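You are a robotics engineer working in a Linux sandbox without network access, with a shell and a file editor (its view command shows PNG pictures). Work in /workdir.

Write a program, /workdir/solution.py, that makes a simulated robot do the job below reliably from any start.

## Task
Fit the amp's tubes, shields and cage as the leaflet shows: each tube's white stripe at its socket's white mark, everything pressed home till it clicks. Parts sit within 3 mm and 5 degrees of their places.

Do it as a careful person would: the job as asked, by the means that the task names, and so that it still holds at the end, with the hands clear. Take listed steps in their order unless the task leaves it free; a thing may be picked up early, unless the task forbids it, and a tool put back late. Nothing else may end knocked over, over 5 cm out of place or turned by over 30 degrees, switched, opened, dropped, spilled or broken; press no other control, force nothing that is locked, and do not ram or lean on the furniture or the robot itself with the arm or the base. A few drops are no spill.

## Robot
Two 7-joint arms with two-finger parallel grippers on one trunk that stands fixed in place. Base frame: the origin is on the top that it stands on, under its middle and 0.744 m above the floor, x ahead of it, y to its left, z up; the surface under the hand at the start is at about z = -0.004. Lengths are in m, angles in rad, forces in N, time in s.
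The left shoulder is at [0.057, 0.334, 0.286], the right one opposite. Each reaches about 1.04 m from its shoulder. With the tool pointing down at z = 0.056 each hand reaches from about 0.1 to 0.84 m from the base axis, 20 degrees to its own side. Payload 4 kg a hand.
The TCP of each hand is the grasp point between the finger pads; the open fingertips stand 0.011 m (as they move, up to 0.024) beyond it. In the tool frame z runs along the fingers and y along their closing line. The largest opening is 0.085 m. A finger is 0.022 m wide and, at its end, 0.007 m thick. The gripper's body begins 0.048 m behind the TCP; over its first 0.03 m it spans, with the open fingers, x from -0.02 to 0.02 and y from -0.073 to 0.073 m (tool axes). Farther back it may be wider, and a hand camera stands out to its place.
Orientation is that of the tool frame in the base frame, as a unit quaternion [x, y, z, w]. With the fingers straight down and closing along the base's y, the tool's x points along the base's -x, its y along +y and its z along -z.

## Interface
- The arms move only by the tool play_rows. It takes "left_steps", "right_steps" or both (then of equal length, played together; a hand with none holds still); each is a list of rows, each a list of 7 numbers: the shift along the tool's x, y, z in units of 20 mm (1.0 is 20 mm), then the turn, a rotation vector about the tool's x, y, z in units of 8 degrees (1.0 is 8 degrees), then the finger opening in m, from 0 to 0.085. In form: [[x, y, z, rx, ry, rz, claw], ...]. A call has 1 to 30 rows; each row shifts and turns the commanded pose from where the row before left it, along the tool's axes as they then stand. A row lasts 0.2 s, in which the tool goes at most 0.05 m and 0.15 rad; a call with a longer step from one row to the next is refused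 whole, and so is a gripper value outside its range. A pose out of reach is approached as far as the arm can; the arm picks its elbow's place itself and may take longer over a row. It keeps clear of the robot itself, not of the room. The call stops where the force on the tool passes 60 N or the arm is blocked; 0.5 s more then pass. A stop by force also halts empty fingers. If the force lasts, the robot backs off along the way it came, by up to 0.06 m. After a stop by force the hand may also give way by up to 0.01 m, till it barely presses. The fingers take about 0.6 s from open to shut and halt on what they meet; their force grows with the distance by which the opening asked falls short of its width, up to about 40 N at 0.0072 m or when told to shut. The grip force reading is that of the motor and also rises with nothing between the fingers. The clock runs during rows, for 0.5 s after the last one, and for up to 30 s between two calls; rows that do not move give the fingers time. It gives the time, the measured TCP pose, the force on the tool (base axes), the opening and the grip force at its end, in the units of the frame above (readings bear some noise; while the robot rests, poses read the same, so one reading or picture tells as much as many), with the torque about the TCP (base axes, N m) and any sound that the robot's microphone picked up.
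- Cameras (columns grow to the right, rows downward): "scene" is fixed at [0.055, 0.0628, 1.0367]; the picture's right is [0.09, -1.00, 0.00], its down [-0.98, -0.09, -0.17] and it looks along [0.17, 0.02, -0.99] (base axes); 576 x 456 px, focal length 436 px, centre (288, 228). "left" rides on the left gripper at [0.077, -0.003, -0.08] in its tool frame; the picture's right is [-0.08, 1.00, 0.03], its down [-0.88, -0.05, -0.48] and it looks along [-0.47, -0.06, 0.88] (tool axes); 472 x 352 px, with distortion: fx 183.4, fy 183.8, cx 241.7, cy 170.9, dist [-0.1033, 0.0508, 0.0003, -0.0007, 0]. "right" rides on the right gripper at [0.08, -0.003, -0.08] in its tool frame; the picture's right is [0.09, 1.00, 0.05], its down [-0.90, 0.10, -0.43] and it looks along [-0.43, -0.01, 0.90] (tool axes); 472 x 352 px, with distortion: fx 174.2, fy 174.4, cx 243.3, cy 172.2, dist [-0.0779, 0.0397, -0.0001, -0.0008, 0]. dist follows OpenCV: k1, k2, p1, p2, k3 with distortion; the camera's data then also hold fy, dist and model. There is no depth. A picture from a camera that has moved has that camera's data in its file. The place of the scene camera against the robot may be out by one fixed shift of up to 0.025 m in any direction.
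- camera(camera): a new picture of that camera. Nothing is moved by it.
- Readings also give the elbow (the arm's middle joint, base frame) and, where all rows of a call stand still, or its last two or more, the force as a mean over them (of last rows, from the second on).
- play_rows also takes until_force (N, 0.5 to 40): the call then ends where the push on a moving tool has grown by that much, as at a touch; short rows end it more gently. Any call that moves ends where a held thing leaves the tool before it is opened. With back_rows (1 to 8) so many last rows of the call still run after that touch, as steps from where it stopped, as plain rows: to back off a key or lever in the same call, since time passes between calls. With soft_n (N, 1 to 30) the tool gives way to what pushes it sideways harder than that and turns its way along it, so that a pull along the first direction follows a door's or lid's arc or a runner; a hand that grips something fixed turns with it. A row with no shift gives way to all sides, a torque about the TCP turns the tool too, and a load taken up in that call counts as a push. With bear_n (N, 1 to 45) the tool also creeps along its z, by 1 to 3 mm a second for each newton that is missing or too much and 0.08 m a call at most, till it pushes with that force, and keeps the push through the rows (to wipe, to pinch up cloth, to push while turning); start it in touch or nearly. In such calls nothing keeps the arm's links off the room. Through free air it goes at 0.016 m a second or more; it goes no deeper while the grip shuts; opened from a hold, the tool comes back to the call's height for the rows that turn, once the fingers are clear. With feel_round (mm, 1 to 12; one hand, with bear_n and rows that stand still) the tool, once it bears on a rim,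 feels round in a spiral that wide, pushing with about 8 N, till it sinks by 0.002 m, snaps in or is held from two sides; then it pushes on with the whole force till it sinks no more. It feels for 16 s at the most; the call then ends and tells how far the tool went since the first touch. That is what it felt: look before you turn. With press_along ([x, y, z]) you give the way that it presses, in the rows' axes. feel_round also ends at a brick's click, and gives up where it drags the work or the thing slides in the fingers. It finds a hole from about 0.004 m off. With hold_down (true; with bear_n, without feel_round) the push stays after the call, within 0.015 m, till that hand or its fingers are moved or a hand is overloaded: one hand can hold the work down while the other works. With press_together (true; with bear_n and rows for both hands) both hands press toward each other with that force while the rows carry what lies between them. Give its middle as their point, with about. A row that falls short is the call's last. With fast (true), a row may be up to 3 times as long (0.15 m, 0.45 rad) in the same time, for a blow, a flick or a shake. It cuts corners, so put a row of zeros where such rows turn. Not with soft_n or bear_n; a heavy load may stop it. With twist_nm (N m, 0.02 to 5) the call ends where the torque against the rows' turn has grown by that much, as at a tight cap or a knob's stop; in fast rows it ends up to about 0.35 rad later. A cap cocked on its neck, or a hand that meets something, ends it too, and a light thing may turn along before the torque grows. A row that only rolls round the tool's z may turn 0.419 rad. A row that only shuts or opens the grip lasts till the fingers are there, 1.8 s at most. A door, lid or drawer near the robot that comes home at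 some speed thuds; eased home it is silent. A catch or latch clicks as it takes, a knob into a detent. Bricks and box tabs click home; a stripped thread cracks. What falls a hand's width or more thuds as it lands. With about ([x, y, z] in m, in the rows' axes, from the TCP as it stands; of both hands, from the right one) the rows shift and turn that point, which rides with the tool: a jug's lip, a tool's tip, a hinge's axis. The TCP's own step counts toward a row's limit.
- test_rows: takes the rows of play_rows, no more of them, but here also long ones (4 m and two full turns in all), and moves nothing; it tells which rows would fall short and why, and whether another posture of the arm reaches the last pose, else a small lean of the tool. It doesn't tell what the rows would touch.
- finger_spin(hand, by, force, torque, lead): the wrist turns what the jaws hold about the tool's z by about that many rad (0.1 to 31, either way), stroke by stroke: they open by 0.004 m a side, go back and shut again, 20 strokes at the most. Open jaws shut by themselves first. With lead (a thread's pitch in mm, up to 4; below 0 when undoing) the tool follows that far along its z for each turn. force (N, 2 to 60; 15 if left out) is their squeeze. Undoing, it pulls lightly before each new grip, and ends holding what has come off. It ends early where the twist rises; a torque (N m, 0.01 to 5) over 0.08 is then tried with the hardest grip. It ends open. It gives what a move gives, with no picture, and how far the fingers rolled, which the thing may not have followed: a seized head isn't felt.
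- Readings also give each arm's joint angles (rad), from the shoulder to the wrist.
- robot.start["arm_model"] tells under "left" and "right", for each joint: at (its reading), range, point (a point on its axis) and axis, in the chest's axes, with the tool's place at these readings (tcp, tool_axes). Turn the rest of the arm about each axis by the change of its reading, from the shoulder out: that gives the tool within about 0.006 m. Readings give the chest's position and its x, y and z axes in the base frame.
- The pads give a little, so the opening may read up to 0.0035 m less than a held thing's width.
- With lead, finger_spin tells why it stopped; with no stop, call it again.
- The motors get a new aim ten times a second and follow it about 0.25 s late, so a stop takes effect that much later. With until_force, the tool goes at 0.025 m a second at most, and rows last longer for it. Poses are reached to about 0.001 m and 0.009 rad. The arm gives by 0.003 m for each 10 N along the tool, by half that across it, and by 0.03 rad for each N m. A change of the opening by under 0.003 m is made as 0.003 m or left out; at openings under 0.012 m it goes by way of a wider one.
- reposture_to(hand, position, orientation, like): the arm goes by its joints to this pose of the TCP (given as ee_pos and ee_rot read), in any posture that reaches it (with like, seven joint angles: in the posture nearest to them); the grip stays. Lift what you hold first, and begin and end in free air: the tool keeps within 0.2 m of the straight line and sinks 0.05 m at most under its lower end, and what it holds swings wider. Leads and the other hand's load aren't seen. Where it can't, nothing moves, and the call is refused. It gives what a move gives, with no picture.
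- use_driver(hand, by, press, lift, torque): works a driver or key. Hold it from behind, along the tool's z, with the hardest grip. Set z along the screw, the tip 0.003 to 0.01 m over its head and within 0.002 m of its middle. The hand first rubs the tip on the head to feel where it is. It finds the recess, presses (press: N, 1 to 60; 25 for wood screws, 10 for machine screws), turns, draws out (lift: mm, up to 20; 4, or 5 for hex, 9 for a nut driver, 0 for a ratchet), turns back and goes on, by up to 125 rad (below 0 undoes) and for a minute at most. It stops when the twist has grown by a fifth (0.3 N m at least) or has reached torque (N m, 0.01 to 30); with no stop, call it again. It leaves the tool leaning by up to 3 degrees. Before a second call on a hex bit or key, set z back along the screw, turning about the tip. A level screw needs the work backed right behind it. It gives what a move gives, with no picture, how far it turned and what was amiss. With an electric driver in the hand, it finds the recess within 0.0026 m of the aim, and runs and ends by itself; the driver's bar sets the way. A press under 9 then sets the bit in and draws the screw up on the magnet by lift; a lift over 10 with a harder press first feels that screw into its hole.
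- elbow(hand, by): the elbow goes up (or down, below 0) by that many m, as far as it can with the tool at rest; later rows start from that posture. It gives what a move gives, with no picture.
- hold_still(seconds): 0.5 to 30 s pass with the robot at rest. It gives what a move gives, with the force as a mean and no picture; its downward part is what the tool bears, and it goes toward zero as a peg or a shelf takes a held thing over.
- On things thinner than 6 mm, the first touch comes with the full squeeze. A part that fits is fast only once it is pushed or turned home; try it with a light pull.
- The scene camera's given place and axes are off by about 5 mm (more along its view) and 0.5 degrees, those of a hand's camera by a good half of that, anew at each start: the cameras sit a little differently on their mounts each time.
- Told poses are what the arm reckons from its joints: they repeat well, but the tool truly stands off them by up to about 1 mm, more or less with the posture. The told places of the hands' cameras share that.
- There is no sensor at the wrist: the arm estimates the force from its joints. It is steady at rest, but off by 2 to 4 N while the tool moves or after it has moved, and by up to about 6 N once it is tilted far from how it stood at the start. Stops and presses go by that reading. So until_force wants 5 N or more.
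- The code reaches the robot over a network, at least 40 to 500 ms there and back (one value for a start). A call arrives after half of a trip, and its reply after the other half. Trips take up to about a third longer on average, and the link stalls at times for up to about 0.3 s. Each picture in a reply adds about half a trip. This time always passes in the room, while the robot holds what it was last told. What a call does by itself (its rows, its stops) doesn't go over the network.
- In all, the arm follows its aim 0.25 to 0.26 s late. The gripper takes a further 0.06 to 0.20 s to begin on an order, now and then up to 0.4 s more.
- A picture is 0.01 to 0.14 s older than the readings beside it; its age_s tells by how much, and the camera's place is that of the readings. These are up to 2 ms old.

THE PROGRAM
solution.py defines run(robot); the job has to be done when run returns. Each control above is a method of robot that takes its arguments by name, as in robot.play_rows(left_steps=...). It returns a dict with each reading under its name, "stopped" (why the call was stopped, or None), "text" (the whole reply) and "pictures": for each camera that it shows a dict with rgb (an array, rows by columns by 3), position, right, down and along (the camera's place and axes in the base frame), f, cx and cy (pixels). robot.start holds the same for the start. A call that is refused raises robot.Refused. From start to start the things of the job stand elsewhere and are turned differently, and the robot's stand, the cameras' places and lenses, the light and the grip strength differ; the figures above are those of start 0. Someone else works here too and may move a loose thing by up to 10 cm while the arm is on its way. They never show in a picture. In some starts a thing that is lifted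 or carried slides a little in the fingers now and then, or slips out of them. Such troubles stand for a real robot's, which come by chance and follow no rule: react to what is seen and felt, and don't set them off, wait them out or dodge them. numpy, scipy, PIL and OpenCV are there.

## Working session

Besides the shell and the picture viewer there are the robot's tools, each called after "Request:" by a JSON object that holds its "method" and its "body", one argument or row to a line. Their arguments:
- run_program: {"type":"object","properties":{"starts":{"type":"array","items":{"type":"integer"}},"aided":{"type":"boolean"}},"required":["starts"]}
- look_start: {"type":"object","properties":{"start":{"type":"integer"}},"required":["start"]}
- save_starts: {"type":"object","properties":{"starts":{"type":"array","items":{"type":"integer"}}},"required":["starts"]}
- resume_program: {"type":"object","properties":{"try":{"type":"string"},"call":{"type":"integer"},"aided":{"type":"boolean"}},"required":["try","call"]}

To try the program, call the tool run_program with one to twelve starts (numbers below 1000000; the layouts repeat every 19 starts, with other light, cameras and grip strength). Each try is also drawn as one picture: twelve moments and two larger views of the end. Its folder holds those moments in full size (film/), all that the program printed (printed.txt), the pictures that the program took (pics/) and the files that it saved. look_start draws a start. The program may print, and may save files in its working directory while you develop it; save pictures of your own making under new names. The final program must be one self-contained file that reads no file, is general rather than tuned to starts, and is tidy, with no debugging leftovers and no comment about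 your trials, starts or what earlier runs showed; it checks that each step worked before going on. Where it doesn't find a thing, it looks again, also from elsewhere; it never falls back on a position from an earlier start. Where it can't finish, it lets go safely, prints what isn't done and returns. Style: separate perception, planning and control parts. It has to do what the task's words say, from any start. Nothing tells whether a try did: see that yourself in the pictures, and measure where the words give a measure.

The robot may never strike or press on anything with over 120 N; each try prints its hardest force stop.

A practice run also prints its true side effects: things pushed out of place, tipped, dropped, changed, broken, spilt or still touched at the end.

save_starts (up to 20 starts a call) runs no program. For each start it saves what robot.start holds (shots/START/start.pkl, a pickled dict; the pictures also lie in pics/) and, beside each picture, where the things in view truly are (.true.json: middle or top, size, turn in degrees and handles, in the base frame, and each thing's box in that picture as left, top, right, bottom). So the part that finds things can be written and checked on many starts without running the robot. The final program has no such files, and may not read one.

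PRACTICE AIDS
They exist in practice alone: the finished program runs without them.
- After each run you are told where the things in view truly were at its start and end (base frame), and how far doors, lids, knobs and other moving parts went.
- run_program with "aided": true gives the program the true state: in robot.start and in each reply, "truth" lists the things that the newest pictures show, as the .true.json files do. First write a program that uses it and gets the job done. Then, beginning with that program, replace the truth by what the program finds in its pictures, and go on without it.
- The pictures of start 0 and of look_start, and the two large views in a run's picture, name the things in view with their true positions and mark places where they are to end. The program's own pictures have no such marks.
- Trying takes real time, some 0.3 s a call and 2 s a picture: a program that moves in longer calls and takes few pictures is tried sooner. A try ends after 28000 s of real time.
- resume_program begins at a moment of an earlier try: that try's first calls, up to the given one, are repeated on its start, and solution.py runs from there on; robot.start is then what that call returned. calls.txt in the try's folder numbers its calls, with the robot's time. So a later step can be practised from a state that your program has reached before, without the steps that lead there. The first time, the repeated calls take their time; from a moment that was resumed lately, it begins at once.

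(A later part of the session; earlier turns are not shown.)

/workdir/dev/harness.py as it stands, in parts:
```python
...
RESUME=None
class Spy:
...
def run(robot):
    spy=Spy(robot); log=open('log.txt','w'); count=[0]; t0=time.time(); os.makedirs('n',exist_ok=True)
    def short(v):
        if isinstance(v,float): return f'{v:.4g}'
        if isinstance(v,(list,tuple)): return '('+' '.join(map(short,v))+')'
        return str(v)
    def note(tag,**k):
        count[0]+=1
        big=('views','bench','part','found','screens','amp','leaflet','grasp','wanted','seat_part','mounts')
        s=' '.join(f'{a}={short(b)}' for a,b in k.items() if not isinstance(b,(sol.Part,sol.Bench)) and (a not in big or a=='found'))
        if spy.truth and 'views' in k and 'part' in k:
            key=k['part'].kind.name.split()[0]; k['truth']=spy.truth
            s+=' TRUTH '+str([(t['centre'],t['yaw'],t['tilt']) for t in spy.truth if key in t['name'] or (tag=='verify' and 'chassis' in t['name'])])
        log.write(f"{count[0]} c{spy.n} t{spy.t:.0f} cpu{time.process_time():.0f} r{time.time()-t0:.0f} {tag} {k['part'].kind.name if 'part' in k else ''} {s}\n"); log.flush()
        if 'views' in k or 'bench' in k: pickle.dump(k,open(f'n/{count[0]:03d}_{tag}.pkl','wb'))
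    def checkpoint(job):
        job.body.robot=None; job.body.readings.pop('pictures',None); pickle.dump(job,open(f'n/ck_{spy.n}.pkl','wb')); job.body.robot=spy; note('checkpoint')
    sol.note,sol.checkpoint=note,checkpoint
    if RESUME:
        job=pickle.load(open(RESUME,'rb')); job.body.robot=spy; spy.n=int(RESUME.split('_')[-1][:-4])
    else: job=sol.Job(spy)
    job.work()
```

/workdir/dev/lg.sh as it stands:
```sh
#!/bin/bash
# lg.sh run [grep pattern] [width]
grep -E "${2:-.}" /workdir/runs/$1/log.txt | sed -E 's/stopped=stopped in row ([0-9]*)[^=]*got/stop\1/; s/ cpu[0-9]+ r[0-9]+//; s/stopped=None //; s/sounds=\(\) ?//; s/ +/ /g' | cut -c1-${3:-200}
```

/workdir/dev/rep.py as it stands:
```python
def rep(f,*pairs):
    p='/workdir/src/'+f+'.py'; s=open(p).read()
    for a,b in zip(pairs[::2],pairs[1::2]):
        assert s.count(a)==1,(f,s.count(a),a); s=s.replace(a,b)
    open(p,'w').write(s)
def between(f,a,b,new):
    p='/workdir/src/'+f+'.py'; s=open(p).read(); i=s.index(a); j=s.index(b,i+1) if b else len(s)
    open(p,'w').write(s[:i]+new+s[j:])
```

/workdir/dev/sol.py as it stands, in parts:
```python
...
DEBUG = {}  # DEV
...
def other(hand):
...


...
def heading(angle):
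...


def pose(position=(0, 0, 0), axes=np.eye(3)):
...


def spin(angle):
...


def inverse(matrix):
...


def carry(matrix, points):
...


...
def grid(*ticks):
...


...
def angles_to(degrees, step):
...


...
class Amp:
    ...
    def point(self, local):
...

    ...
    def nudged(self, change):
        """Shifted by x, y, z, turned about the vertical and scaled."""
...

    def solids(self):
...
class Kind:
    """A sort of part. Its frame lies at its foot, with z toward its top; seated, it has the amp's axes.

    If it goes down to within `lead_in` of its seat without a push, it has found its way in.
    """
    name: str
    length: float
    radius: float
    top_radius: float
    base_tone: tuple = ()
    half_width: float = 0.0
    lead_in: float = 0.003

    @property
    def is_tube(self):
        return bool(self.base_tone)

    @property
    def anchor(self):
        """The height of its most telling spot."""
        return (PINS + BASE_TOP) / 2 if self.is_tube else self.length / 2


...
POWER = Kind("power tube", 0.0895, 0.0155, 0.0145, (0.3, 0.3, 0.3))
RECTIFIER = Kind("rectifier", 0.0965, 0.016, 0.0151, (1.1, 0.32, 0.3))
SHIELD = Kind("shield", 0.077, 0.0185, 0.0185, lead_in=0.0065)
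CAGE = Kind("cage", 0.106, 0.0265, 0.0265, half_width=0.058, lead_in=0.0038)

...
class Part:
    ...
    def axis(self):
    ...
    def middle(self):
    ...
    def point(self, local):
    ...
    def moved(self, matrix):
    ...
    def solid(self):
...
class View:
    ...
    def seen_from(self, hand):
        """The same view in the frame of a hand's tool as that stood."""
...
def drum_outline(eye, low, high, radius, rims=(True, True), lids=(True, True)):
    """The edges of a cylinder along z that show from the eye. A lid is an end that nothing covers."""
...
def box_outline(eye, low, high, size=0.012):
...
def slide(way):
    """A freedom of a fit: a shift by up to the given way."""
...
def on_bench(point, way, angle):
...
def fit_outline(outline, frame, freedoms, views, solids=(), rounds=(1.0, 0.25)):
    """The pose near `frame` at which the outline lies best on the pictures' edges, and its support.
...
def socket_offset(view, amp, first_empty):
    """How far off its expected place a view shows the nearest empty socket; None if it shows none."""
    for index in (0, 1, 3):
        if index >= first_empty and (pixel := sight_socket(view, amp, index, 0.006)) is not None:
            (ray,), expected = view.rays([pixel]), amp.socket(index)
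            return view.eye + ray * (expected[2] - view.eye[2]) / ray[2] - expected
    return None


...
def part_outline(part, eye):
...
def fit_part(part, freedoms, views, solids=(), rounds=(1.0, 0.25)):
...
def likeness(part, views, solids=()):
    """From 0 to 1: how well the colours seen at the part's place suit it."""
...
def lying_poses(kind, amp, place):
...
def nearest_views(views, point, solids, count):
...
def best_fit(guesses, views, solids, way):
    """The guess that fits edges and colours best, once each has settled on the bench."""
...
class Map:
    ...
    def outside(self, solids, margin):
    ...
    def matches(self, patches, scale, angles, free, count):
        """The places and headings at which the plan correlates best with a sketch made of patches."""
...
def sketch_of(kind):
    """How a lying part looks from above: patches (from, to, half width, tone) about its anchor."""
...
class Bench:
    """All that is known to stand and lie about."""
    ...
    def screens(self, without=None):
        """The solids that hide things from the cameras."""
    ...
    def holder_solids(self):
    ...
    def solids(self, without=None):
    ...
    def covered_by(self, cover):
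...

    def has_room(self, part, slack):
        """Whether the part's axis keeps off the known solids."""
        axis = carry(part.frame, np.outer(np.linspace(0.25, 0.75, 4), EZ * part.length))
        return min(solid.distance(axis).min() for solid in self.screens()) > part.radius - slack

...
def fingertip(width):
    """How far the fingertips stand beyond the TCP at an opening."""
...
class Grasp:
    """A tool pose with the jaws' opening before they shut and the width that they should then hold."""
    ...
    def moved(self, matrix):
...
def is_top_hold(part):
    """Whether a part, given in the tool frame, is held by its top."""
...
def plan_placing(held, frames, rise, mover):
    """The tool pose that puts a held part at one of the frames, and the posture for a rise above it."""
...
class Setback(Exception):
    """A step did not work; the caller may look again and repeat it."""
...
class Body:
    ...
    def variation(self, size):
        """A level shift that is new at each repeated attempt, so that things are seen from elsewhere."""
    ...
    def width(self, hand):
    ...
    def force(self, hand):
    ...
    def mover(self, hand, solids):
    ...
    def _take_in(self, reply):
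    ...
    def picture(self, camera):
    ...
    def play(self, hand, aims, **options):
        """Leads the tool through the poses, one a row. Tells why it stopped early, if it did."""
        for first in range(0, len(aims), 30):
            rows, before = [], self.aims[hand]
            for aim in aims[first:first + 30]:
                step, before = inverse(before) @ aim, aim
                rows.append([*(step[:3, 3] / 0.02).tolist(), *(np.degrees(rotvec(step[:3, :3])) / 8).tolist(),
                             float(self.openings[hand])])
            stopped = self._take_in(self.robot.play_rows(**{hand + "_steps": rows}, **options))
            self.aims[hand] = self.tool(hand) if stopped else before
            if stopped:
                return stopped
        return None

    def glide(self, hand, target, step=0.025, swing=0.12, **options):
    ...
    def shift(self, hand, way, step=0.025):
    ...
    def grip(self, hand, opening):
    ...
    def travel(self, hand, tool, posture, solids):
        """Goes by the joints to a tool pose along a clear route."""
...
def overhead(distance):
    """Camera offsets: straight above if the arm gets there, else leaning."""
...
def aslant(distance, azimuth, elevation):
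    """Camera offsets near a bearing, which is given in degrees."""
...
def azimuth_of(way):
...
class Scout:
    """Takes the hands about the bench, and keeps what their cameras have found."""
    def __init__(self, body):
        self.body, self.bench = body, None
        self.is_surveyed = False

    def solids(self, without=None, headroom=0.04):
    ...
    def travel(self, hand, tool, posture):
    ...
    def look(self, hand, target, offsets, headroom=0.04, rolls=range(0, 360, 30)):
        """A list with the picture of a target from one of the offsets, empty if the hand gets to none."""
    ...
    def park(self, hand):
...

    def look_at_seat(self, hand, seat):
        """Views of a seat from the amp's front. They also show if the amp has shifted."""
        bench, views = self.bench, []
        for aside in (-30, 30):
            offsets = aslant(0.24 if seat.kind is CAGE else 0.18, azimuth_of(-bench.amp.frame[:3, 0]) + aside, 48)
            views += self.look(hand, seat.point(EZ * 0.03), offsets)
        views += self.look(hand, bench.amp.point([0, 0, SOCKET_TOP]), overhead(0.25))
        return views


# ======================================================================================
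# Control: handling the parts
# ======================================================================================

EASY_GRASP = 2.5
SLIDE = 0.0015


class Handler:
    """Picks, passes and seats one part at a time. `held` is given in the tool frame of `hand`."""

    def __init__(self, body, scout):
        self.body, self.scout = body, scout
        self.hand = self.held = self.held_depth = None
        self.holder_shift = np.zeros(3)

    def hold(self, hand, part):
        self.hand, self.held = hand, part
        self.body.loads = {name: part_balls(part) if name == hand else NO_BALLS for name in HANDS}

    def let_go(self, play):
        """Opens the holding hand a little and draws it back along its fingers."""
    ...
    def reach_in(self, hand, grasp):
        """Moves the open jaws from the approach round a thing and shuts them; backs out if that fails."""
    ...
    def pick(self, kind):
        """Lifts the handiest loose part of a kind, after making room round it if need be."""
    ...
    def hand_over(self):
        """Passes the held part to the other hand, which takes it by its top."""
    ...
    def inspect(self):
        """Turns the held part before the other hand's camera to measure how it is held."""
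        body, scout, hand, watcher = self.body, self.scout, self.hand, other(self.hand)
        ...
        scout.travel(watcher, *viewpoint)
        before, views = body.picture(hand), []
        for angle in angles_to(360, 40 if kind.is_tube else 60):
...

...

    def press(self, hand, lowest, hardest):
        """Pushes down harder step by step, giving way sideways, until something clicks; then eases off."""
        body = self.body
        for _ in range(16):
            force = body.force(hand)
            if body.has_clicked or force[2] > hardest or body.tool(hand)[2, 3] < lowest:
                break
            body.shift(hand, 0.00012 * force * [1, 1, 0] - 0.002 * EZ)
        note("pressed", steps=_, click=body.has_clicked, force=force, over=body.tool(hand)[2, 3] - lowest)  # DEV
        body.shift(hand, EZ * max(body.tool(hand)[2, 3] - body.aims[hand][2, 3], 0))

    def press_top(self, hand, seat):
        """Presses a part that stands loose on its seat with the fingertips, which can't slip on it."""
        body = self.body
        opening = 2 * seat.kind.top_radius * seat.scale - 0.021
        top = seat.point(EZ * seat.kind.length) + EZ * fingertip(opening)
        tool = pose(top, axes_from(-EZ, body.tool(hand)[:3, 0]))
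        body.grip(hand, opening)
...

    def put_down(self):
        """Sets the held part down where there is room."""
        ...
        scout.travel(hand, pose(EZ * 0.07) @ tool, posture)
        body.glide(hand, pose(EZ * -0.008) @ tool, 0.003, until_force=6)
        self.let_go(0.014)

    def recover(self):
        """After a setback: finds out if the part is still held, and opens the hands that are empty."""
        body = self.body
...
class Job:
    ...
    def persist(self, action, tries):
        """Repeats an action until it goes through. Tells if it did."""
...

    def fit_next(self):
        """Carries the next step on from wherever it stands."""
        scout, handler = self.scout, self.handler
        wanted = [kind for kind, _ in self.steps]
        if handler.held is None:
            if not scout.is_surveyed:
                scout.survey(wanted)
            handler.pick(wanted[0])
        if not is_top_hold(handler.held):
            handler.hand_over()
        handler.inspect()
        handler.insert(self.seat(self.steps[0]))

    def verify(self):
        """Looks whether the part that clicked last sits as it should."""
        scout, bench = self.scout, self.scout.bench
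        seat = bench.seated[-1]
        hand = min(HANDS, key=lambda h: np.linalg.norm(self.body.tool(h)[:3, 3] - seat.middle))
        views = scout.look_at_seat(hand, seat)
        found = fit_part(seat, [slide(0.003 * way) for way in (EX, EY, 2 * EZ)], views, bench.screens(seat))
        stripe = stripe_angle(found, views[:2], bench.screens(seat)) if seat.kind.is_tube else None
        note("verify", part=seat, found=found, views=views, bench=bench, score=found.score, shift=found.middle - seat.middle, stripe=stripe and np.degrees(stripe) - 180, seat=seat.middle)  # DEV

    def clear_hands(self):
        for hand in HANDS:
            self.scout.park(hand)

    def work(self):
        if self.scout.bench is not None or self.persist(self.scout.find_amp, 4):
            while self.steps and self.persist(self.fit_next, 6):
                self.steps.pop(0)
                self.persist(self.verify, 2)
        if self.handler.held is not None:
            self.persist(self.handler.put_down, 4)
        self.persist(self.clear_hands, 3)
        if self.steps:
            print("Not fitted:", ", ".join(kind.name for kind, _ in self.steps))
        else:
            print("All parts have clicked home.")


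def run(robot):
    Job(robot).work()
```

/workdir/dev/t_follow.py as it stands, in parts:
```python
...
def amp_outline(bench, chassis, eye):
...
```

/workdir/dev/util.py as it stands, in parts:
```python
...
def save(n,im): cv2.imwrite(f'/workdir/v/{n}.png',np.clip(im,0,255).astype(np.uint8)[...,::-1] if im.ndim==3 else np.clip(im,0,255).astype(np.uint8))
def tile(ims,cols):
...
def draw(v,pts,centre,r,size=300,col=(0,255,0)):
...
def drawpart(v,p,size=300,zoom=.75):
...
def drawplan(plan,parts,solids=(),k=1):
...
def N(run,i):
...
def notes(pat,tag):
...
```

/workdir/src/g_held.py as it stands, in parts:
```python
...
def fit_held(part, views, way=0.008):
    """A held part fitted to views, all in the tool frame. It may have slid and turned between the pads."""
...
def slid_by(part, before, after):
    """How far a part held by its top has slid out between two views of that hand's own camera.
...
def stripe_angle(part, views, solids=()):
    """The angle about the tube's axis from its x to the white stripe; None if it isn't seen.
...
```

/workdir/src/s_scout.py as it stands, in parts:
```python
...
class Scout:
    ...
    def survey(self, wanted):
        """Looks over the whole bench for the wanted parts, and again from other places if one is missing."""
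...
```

View /workdir/v/fo.png

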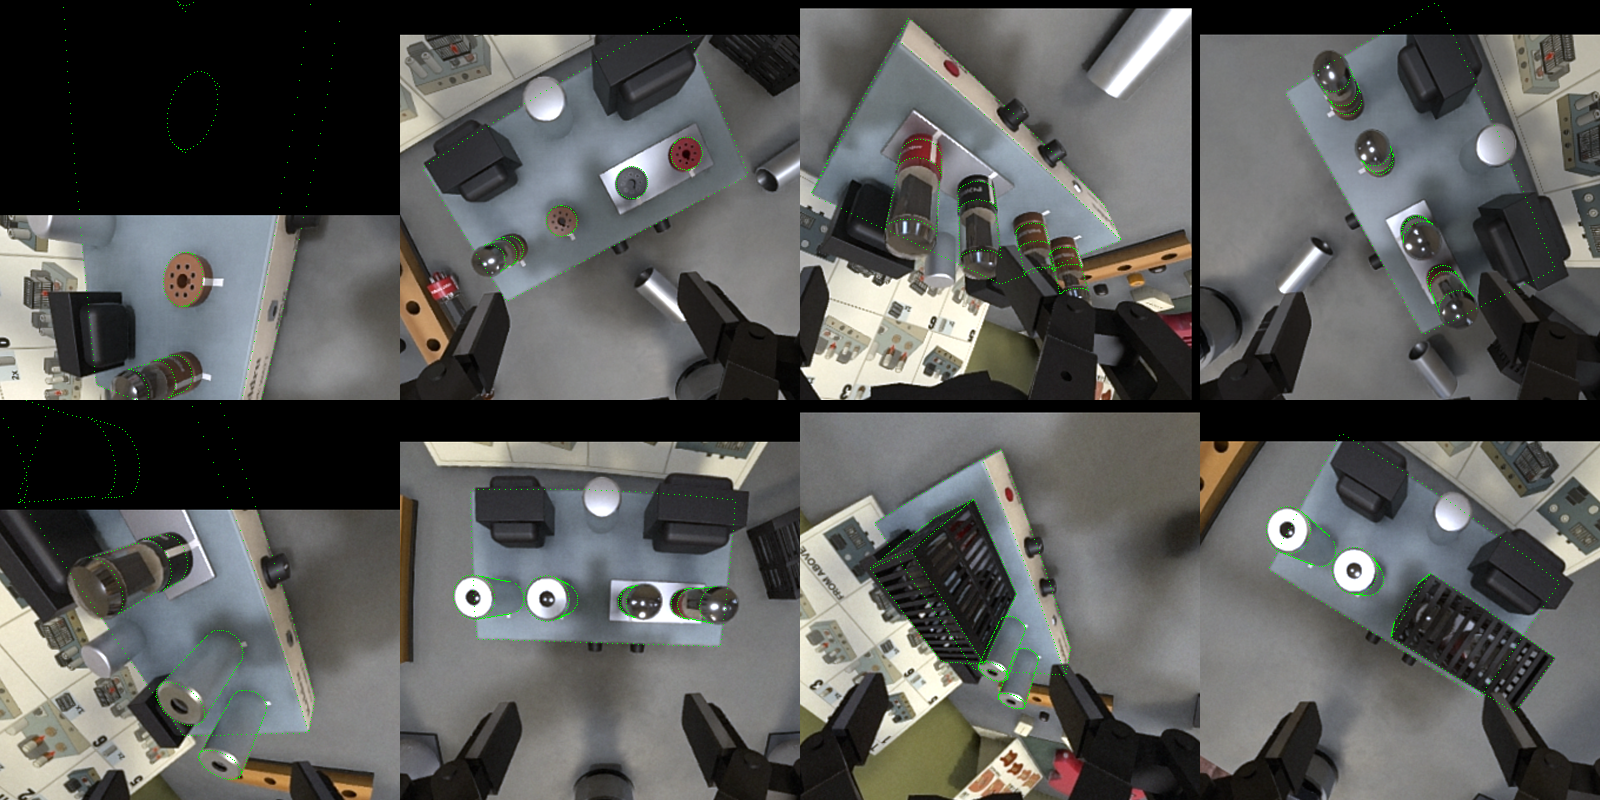

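```bash
cd /workdir && cat > /tmp/e.py <<'E'
exec(open('/workdir/dev/rep.py').read())
rep('b_kit','    lead_in: float = 0.003\n','    lead_in: float = 0.0045\n','lead_in=0.0065','lead_in=0.0055','lead_in=0.0038','lead_in=0.0036')
rep('f_bench','''    def has_room(self, part, slack):''','''    def amp_outline(self, eye):
        """The edges of the chassis, of the empty sockets and of the uncovered seated parts."""
        amp = self.amp
        pieces = [box_outline(eye, *amp.scale * CHASSIS, 0.025)]
        socket = amp.scale * np.array([PLATE[1, 2], SOCKET_TOP, SOCKET_RADIUS])
        for foot in amp.scale * np.outer(SOCKET_Y[len(self.seated):], EY):
            pieces.append(foot + drum_outline(eye - foot, *socket, rims=(False, True)))
        covered = [part for cover in self.seated if not cover.kind.is_tube for part in self.covered_by(cover)]
        for part in self.seated:
            if part not in covered:
                local = inverse(amp.frame) @ part.frame
                pieces.append(carry(local, part_outline(part, carry(inverse(local), eye))))
        return np.vstack(pieces)

    def fit_amp(self, views, way, solids=(), change=np.zeros(5)):
        guess = self.amp.nudged(change).frame
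        return fit_outline(self.amp_outline, guess, on_bench(guess[:3, 3], way, 6 * way), views, solids, (1.0, 0.4, 0.15))

    def follow_amp(self, views):
        """Moves the amp with its parts to where the views show it, if it has shifted. Tells if they show it."""
        frame, support = self.fit_amp(views, 0.01)
        if support < FOUND:
            shifts = np.linspace(-0.09, 0.09, 7)
            frame, support = max((self.fit_amp(views, 0.017, change=change)
                                  for change in grid(shifts, shifts, [0], (-0.2, 0, 0.2), [0])), key=lambda fit: fit[1])
        motion, ends = frame @ inverse(self.amp.frame), np.array([self.amp.socket(0), self.amp.socket(3)])
        DEBUG["amp"] = support, np.linalg.norm(carry(motion, ends) - ends, axis=1).max()  # DEV
        if support > FOUND and np.linalg.norm(carry(motion, ends) - ends, axis=1).max() > 0.0018:
            self.amp.frame = frame
            for part in self.seated:
                part.frame = motion @ part.frame
        return support > FOUND

    def has_room(self, part, slack):''')
between('s_scout','    def look_at_seat(self',None,'''    def look_at_seat(self, hand, seat):
        """Views of a seat from the amp's front and from above. They also show if the amp has shifted."""
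        bench, views = self.bench, []
        target = seat.point(EZ * 0.03) + self.body.variation(0.02)
        for aside in (-30, 30):
            offsets = aslant(0.24 if seat.kind is CAGE else 0.18, azimuth_of(-bench.amp.frame[:3, 0]) + aside, 48)
            views += self.look(hand, target, offsets)
        views += self.look(hand, bench.amp.point([0, 0, SOCKET_TOP]), overhead(0.25))
        if not bench.follow_amp(views):
            raise Setback("the amp is not where it was")
        self.is_amp_in_doubt = False
        return views
''')
rep('s_scout','        self.is_surveyed = False\n','        self.is_surveyed = self.is_amp_in_doubt = False\n')
rep('t_hands','SLIDE = 0.0015\n','''SLIDE = 0.001
SPOTS = np.vstack([np.zeros(3), 0.0012 * heading(angles_to(360, 60)), np.zeros(3), 0.0023 * heading(angles_to(360, 36))])
''',
'''    """Picks, passes and seats one part at a time. `held` is given in the tool frame of `hand`."""''',
'''    """Picks, passes and seats one part at a time.

    `held` is given in the tool frame of `hand`; `sight` is that hand's view of it when it was last measured.
    """''',
'self.held_depth = None','self.sight = None')
between('t_hands','        before, views = body.picture(hand), []','    def press(self','''        self.sight, views = body.picture(hand).seen_from(hand), []
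        for angle in angles_to(360, 40 if kind.is_tube else 60):
            if stopped := body.glide(hand, tool @ spin(way * angle), swing=0.25):
                raise Setback(f"turning the {kind.name} was stopped: {stopped}")
            views.append(body.picture(watcher).seen_from(hand))
        raw = [copy(v) for v in views]  # DEV
        found = fit_held(self.held, views)
        stripe = stripe_angle(found, views) if kind.is_tube else np.pi
        note("inspect", hand=hand, part=self.held, found=found, views=raw + [self.sight], score=found.score, foot=found.frame[:3, 3], axis=found.axis, stripe=stripe, ev=DEBUG.get("stripe"), at=tool[:3, 3])  # DEV
        if found.score < FOUND or stripe is None:
            raise Setback(f"the {kind.name} is not seen well in the hand")
        found = fit_part(found, [slide(EZ * 0.004)], views + [self.sight] * 2, (), (1.0, 0.5, 0.25))
        self.hold(hand, replace(found, frame=found.frame @ spin(stripe - np.pi)))
        self.check_hold()
        scout.park(watcher)

    def slid(self, view):
        slid = slid_by(self.held, self.sight, view.seen_from(self.hand))  # DEV
        note("hold", part=self.held, hand=self.hand, views=[view], slid=slid, match=DEBUG["slid"].max())  # DEV
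        return slid_by(self.held, self.sight, view.seen_from(self.hand))

    def check_hold(self):
        """Makes sure that the part is still held as it was measured. Gives the view that shows it."""
        view = self.body.picture(self.hand)
        slid = self.slid(view)
        if abs(slid) > SLIDE or self.body.width(self.hand) < self.held.radius:
            self.hold(self.hand, self.held.moved(pose(EZ * slid)))
            raise Setback(f"the {self.held.kind.name} has slid in the fingers")
        return view

    def is_barely_held(self):
        top = carry(self.held.frame, EZ * self.held.length)
        return is_top_hold(self.held) and fingertip(self.body.width(self.hand)) - top[2] < TOP_GRIP / 2

    # ---- onto the amp

    def hover(self, seat):
        """Brings the held part over its seat. Gives the tool pose that seats it."""
        body, scout, hand, kind = self.body, self.scout, self.hand, seat.kind
        turns = angles_to(360, {SHIELD: 30, CAGE: 180}.get(kind, 360))
        rise = 0.03 + max((part.length for part in scout.bench.covered_by(seat)), default=0.06)
        placing = plan_placing(self.held, [seat.frame @ spin(angle) for angle in turns], rise,
                               body.mover(hand, scout.solids()))
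        if placing is None:
            raise Setback(f"the {hand} arm can't reach the seat of the {kind.name}")
        tool, posture = placing
        scout.travel(hand, pose(EZ * rise) @ tool, posture)
        view = self.check_hold()
        _, support = scout.bench.fit_amp([view], 0.002, [self.held.moved(body.tool(hand)).solid()])
        offset = socket_offset(view, scout.bench.amp, len(scout.bench.seated))
        note("hover", hand=hand, part=self.held, views=[view], seat=seat, bench=scout.bench, offset=offset, support=support, expect=self.held.moved(body.tool(hand)).middle)  # DEV
        if support < FOUND / 2:
            scout.is_amp_in_doubt = True
            raise Setback("the amp seems to have shifted")
        return pose(offset) @ tool

    def insert(self, seat):
        """Lowers the held part onto its seat, presses it home and lets go."""
        body, scout, hand, held = self.body, self.scout, self.hand, self.held
        tool = self.hover(seat)
        above = body.aims[hand]
        body.has_clicked = False
        try:
            tool = self.lower(tool)
            self.press(hand, tool[2, 3] - 0.0025, 44)
            if not body.has_clicked:
                if body.tool(hand)[2, 3] - tool[2, 3] - self.slid(body.picture(hand)) > held.kind.lead_in + 0.002:
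                    raise Setback(f"the {held.kind.name} has not found its way in")
        except Setback:
            body.glide(hand, above, 0.01)
            raise
        regrasp = Grasp(body.aims[hand], body.width(hand) + 0.009, body.width(hand))
        self.let_go(0.009)
        if not body.has_clicked:
            self.press_top(hand, seat)
        if not body.has_clicked:
            body.grip(hand, regrasp.opening)
            self.reach_in(hand, regrasp)
            self.hold(hand, held)
            body.glide(hand, above, 0.01)
            raise Setback(f"the {held.kind.name} did not click home")
        scout.bench.seated.append(seat)
        body.grip(hand, OPEN)

    def lower(self, tool):
        """Feels the way down to a tool pose, trying spots round it. Gives the pose at which the part went in."""
        body, hand, kind = self.body, self.hand, self.held.kind
        if not body.glide(hand, pose(EZ * 0.018) @ tool, 0.005, until_force=7):
            self.check_hold()
        limit = kind.lead_in
        for spot in SPOTS:
            aim = pose(spot) @ tool
            body.glide(hand, pose(EZ * (body.aims[hand][2, 3] - tool[2, 3])) @ aim)
            body.glide(hand, pose(EZ * -0.002) @ aim, 0.003, until_force=7)
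            height = body.tool(hand)[2, 3] - tool[2, 3]
            note("lower", spot=spot, height=height, force=body.force(hand), click=body.has_clicked, off=body.tool(hand)[:3, 3] - aim[:3, 3])  # DEV
            if body.has_clicked or height < limit:
                return aim
            limit = np.clip(height - 0.0025, limit, kind.lead_in + 0.002)
            body.glide(hand, pose(EZ * (height + 0.004)) @ aim)
        self.check_hold()
        self.scout.is_amp_in_doubt = True
        raise Setback(f"the {kind.name} does not go onto its seat")

''')
rep('d_amp','''    """How far off its expected place a view shows the nearest empty socket; None if it shows none."""''','''    """How far off its expected place a view shows the nearest empty socket; zero if it shows none."""''',
'''            return view.eye + ray * (expected[2] - view.eye[2]) / ray[2] - expected
    return None''','''            return view.eye + ray * (expected[2] - view.eye[2]) / ray[2] - expected
    return np.zeros(3)''')
E
python3 /tmp/e.py; cat > /tmp/c.py <<'E'
exec(open('/workdir/dev/util.py').read())
for run in sorted(glob.glob('/workdir/runs/020_*')):
    run=run.split('/')[-1]
    a=next(notes(run,'amp'))[1]; amp=a['amp']; s=''
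    for name,k in notes(run,'hover'):
        seat=k['seat']; v=k['views'][0]; h=k['hand']; held=k['part'].moved(v.tools[h])
        idx=int(np.argmin([np.linalg.norm(amp.point(p)-seat.frame[:3,3])+(kk is not seat.kind) for kk,p in STEPS]))
        b=Bench(amp,a['leaflet'],seated=[Part(kk,amp.scale,pose(amp.point(p),amp.frame[:3,:3])) for kk,p in STEPS[:idx]])
        s+=f" {idx}:{b.fit_amp([v],.002,[held.solid()])[1]:.2f}/{b.fit_amp([v],.002,[held.solid()],np.array([.008,.008,0,0,0]))[1]:.2f}"
    print(run,s)
    for name,k in notes(run,'hold'):
        v=k['views'][0]; h=k['hand']; held=k['part'].moved(v.tools[h])
        if not held.kind.is_tube and held.axis[2]>.99 and held.frame[2,3]>.14:
            idx=int(np.argmin([np.linalg.norm(amp.point(p)-held.frame[:3,3])+(kk is not held.kind) for kk,p in STEPS]))
            b=Bench(amp,a['leaflet'],seated=[Part(kk,amp.scale,pose(amp.point(p),amp.frame[:3,:3])) for kk,p in STEPS[:idx]])
            print(f" {idx}:{b.fit_amp([v],.002,[held.solid()])[1]:.2f}/{b.fit_amp([v],.002,[held.solid()],np.array([.008,.008,0,0,0]))[1]:.2f}",end='')
    print()
E
timeout 550 python3 /tmp/c.py
```

```text
020_start0  0:0.52/0.06 1:0.43/0.11 2:0.38/0.09 3:0.30/0.06
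 4:0.36/0.10 5:0.27/0.07 5:0.32/0.04 6:0.16/0.06 6:0.17/0.07 6:0.18/0.05 6:0.16/0.06 6:0.15/0.06 6:0.17/0.05
020_start12  0:0.49/0.07 1:0.39/0.06 1:0.43/0.08 2:0.50/0.12 2:0.48/0.14 2:0.51/0.17 3:0.35/0.06 3:0.36/0.08

020_start4  0:0.40/0.10 1:0.38/0.08 2:0.30/0.16 3:0.35/0.15

020_start5  0:0.53/0.09 1:0.46/0.06 2:0.44/0.10 3:0.36/0.09
 4:0.40/0.08 5:0.38/0.02 6:0.24/0.06 6:0.33/0.04 6:0.21/0.08 6:0.11/0.01
020_start7  0:0.36/0.14 1:0.38/0.07 1:0.34/0.01 2:0.38/0.10 3:0.35/0.06

020_start9  0:0.58/0.03 1:0.37/0.10 1:0.37/0.05
```

```bash
cd /workdir && cat > /tmp/e.py <<'E'
exec(open('/workdir/dev/rep.py').read())
between('t_hands','        view = self.check_hold()\n        _, support','        except Setback:\n            body.glide(hand, above','''        view = self.check_hold()
        offset = socket_offset(view, scout.bench.amp, len(scout.bench.seated))
        note("hover", hand=hand, part=self.held, views=[view], seat=seat, bench=scout.bench, offset=offset, expect=self.held.moved(body.tool(hand)).middle)  # DEV
        return pose(offset) @ tool

    def insert(self, seat):
        """Lowers the held part onto its seat, presses it home and lets go."""
        body, scout, hand, held = self.body, self.scout, self.hand, self.held
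        tool = self.hover(seat)
        above = body.aims[hand]
        body.has_clicked = False
        try:
            tool = self.lower(tool)
            force = self.press(hand, tool[2, 3] - 0.0025, DEBUG.get("hardest", 44))
            if not body.has_clicked:
                height = body.tool(hand)[2, 3] - tool[2, 3] - self.slid(body.picture(hand))
                if force < 10 or height > held.kind.lead_in + 0.002:
                    scout.is_amp_in_doubt = True
                    raise Setback(f"the {held.kind.name} has missed its seat")
''')
between('t_hands','    def press(self','    def press_top','''    def press(self, hand, lowest, hardest):
        """Pushes down harder step by step, giving way sideways, until something clicks.

        Then eases off, and gives the hardest push.
        """
        body, pushes = self.body, []
        while len(pushes) < 16:
            force = body.force(hand)
            pushes.append(force[2])
            if body.has_clicked or force[2] > hardest or body.tool(hand)[2, 3] < lowest:
                break
            body.shift(hand, 0.00012 * force * [1, 1, 0] - 0.002 * EZ)
        note("pressed", pushes=np.round(pushes), click=body.has_clicked, force=force, over=body.tool(hand)[2, 3] - lowest)  # DEV
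        body.shift(hand, EZ * max(body.tool(hand)[2, 3] - body.aims[hand][2, 3], 0))
        return max(pushes)

''')
rep('t_hands','''        body.glide(hand, pose(EZ * -0.008) @ tool, 0.003, until_force=6)
        self.let_go(0.014)
''','''        body.glide(hand, pose(EZ * -0.008) @ tool, 0.003, until_force=6)
        scout.bench.loose.append(self.held.moved(tool))
        self.let_go(0.014)
        body.grip(hand, OPEN)
''')
between('u_job','    def fit_next','    def clear_hands','''    def fit_next(self):
        """Carries the next step on from wherever it stands."""
        scout, handler = self.scout, self.handler
        wanted = [kind for kind, _ in self.steps]
        if handler.held is None:
            if not scout.is_surveyed:
                scout.survey(wanted)
            handler.pick(wanted[0])
        if not is_top_hold(handler.held):
            handler.hand_over()
        if scout.is_amp_in_doubt:
            scout.park(handler.hand)
            scout.look_at_seat(other(handler.hand), self.seat(self.steps[0]))
        handler.inspect()
        if handler.is_barely_held():
            handler.put_down()
            return self.fit_next()
        return handler.insert(self.seat(self.steps[0]))

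    def verify(self):
        """Looks whether the part that clicked last sits as it should."""
        scout, bench = self.scout, self.scout.bench
        seat = bench.seated[-1]
        hand = min(HANDS, key=lambda h: np.linalg.norm(self.body.tool(h)[:3, 3] - seat.middle))
        views = scout.look_at_seat(hand, seat)
        found = fit_part(seat, [slide(0.003 * way) for way in (EX, EY)], views, bench.screens(seat))
        stripe = stripe_angle(found, views[:2], bench.screens(seat)) if seat.kind.is_tube else np.pi
        note("verify", part=seat, found=found, views=views, bench=bench, score=found.score, shift=found.middle - seat.middle, stripe=stripe and np.degrees(stripe) - 180, followed=DEBUG["amp"])  # DEV
        if found.score < FOUND / 2 or np.linalg.norm(found.middle - seat.middle) > 0.003:
            raise Setback(f"the {seat.kind.name} is not seen on its seat")
        if stripe is None or abs(stripe - np.pi) > np.radians(5):
            raise Setback(f"the stripe of the {seat.kind.name} is not seen at its mark")

''')
between('u_job','    def work',None,'''    def work(self):
        doubtful = []
        is_ready = self.scout.bench is not None or (  # DEV
        self.persist(self.scout.find_amp, 4)
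        )  # DEV
        while self.scout.bench is not None and self.steps and self.persist(self.fit_next, 12):
            kind, _ = self.steps.pop(0)
            if not self.persist(self.verify, 3):
                doubtful.append(kind.name)
        if self.handler.held is not None:
            self.persist(self.handler.put_down, 4)
        self.persist(self.clear_hands, 3)
        if doubtful:
            print("Clicked, but not seen to sit right:", ", ".join(doubtful))
        if self.steps:
            print("Not fitted:", ", ".join(kind.name for kind, _ in self.steps))
        else:
            print("All parts have clicked home.")


def run(robot):
    Job(robot).work()
''')
rep('r_body','''            stopped = self._take_in(self.robot.play_rows(**{hand + "_steps": rows}, **options))
''','''            try:
                stopped = self._take_in(self.robot.play_rows(**{hand + "_steps": rows}, **options))
            except self.robot.Refused as refusal:
                raise Setback(f"the {hand} arm refused a move: {refusal}") from None
''')
E
python3 /tmp/e.py; grep -n "Bench(amp, leaflet)" -A12 src/s_scout.py | head -5; dev/lg.sh 020_start9 'survey' 500 | sed 's/TRUTH.*//' | head -5
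```

```text
88:        self.bench, close = Bench(amp, leaflet), []
89-        for hand, side in (("right", -1), ("left", 1)):
90-            self.park(other(hand))
91-            for y, azimuth, elevation, rolls in CALIBRATION_VIEWS:
92-                offsets = [distance * bearing(np.radians(side * azimuth), np.radians(elevation))
4 c116 t234 survey found=((cage 0.45 [ 0.4065 -0.2856 0.0248]) (rectifier 0.23 [0.3047 0.1944 0.0143]) (preamp tube 0.35 [0.4879 0.2632 0.0125]) (preamp tube 0.29 [0.2448 0.2443 0.0125]) (shield 0.49 [ 0.2754 -0.2099 0.0168]) (shield 0.48 [ 0.1605 -0.1804 0.0168]))
5 c185 t377 survey found=((cage 0.44 [ 0.4068 -0.2853 0.0248]) (rectifier 0.25 [0.3047 0.194 0.0143]) (preamp tube 0.34 [0.4882 0.2635 0.0125]) (preamp tube 0.29 [0.2449 0.2441 0.0125]) (shield 0.52 [ 0.2751 -0.2084 0.0168]) (shield 0.49 [ 0.1604 -0.181 0.0168]))
97 c631 t1157 survey found=((cage 0.51 [ 0.4064 -0.2852 0.0248]) (rectifier 0.26 [0.3046 0.1945 0.0143]) (shield 0.47 [ 0.1602 -0.1807 0.0168]) (shield 0.47 [ 0.2751 -0.2087 0.0168]))
98 c699 t1311 survey found=((cage 0.44 [ 0.4067 -0.2853 0.0248]) (rectifier 0.24 [0.3044 0.1944 0.0143]) (shield 0.54 [ 0.1602 -0.1809 0.0168]) (shield 0.51 [ 0.275 -0.2084 0.0168]))
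101 c770 t1458 survey found=((cage 0.4 [ 0.4067 -0.2855 0.0248]) (rectifier 0.24 [0.3045 0.1943 0.0143]) (shield 0.44 [ 0.1603 -0.1805 0.0168]) (shield 0.35 [ 0.2757 -0.211 0.0168]))
```

```bash
cd /workdir && cat > /tmp/e.py <<'E'
exec(open('/workdir/dev/rep.py').read())
between('u_job','        doubtful = []','            kind, _ = self.steps.pop','''        is_ready, doubtful = self.persist(self.scout.find_amp, 4), []
        while is_ready and self.steps and self.persist(self.fit_next, 12):
''')
s=open('/workdir/dev/harness.py').read()
s=s.replace("spy.n=int(RESUME.split('_')[-1][:-4])","spy.n=int(RESUME.split('_')[-1][:-4]); sol.Scout.find_amp=lambda s:None")
open('/workdir/dev/harness.py','w').write(s)
E
python3 /tmp/e.py; cat > /tmp/c.py <<'E'
exec(open('/workdir/dev/util.py').read())
k=N('020_start9',4); b=k['bench']; V=k['views']
b.survey(V,k['wanted']); plan=DEBUG['plan']
print([(p.kind.name[:3],round(p.score,2),np.round(p.middle[:2],3)) for p in DEBUG['found'] if p.kind in(POWER,RECTIFIER) and p.score>.02])
c=np.array([.316,.323,.014])
vs=nearest_views(V,c,b.screens(),5)
im=drawplan(plan,b.loose,b.clutter,2)[100:700,0:600]
save('s9',np.hstack([im,tile([draw(v,[c],c,40,300) for v in vs]+[draw(vs[0],[c],[.3047,.1944,.014],40,300)],3)]))
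E
timeout 550 python3 /tmp/c.py
```

```text
[('rec', np.float64(0.23), array([0.305, 0.194])), ('pow', np.float64(0.06), array([0.351, 0.416])), ('pow', np.float64(0.03), array([ 0.27 , -0.059])), ('pow', np.float64(0.03), array([0.511, 0.335]))]
```

View /workdir/v/s9.png

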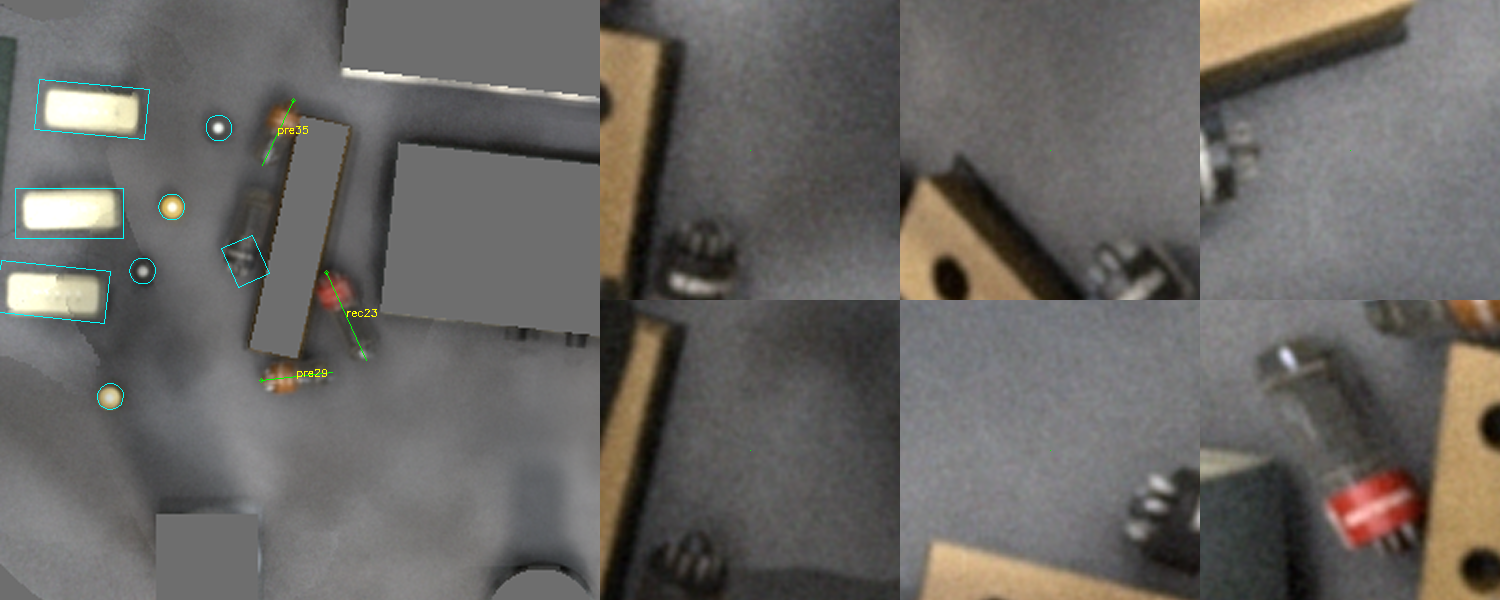

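```bash
cd /workdir && cat > /tmp/c.py <<'E'
exec(open('/workdir/dev/util.py').read())
ims=[]
for i in (4,97,101,102):
    k=N('020_start9',i); b=k['bench']; V=k['views']
    plan=b.plan(V,.016); free=plan.outside(b.screens()+b.holder_solids(),.002)
    M=plan.matches(sketch_of(POWER),b.amp.scale,angles_to(360,15),free,40)
    c=np.array([.388,.293,.014] if i<10 else [.316,.323,.014])
    for j,(p,a) in enumerate(M):
        if np.linalg.norm(p-c)<.05:
            poses=lying_poses(POWER,b.amp,p); ok=[q for q in poses if b.has_room(q,.009)]
            vs=nearest_views(V,p,b.screens(),5)
            f=best_fit(ok or poses,vs,b.screens(),.004)
            print(i,j,np.round(p,3),round(np.degrees(a)),'ncc %.2f of %.2f..%.2f'%(DEBUG['ncc'][j],DEBUG['ncc'][0],DEBUG['ncc'][11]),len(ok),'score %.2f like %.2f'%(f.score,likeness(f,vs,b.screens())),np.round(f.middle,3))
            if len(ims)<24 and f.score>.1: ims+=[drawpart(v,f,230) for v in vs]+[drawplan(plan,[f],b.clutter,2)[280:510,100:330]]
save('s9',tile(ims,6))
E
timeout 550 python3 /tmp/c.py; cat dev/t_sur.py
```

```text
97 16 [0.296 0.334 0.014] 345 ncc 0.33 of 0.45..0.34 15 score 0.17 like 0.41 [0.316 0.323 0.014]
97 19 [0.3   0.3   0.014] 15 ncc 0.32 of 0.45..0.34 11 score 0.03 like 0.05 [0.325 0.293 0.014]
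101 25 [0.3   0.334 0.014] 345 ncc 0.31 of 0.42..0.34 15 score 0.18 like 0.35 [0.316 0.323 0.014]
101 38 [0.3   0.302 0.014] 30 ncc 0.29 of 0.42..0.34 11 score 0.06 like 0.11 [0.321 0.295 0.014]
102 14 [0.35  0.312 0.014] 135 ncc 0.32 of 0.41..0.33 13 score 0.00 like 0.00 [0.372 0.312 0.014]
102 37 [0.318 0.318 0.014] 0 ncc 0.29 of 0.41..0.33 13 score 0.00 like 0.02 [0.34  0.318 0.014]
from util import *
import time
from multiprocessing import Pool
cv2.setNumThreads(1)
W=[PREAMP,PREAMP,POWER,RECTIFIER,SHIELD,SHIELD,CAGE]
def one(n):
    T,vs,amp=cdata(n); V=[v for t,v in vs[:2]]+[v for t,v in vs if t=='survey']; t0=time.time()
    L=true_leaflet(T);DEBUG['leaflet']=0; l=T['leaflet'][0]; t1=time.time()
    if L is None: return n,f'{n} no leaflet {DEBUG["leaflet"]}',None
    foot=carry(L.frame,L.half*[-1,0,-1]); e=carry(inverse(pose(l['centre'])@spin(np.radians(l['yaw']+90))),foot)
    s=f'{n}';_=f"{n} leaf {DEBUG['leaflet']:.2f} {(e[0]+l['size'][1]/2)*1e3:.0f} {e[1]*1e3:.0f} {(L.half[1]*2-.004-l['size'][0])*1e3:.0f}"
    b=Bench(amp,L); b.survey(V,W)
    s+=f" hold {np.round(DEBUG['holder'],2)} {np.linalg.norm(b.holder[:2,3]-T['tube holder'][0]['centre'][:2])*1e3 if b.holder is not None else -1:.0f} |"
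    for name,k in KN.items():
        C=np.array([t['centre'] for t in T[name]]); F=[(np.linalg.norm(C-p.middle,axis=1),p) for p in DEBUG['found'] if p.kind is k]
        s+=' '+k.name[:3]+' '+','.join('%.2f'%max([0]+[p.score for d,p in F if d[i]<.006]) for i in range(len(C)))+'/%.2f'%max([0]+[p.score for d,p in F if d.min()>.02])
        s+=''.join('!' for d,p in F if p in b.loose and d.min()>.006)
    return n,s+f' {t1-t0:.0f}s {time.time()-t1:.0f}s',(L.frame,L.half,b.holder,[(p.kind.name,p.frame,p.score) for p in b.loose])
if __name__=='__main__':
    out=pickle.load(open('sur.pkl','rb')) if os.path.exists('sur.pkl') else {}
    with Pool(2) as P:
        for n,s,o in P.imap(one,list(map(int,sys.argv[1:])) or NUMS): print(s,flush=True); out[n]=o
    pickle.dump(out,open('sur.pkl','wb'))
```

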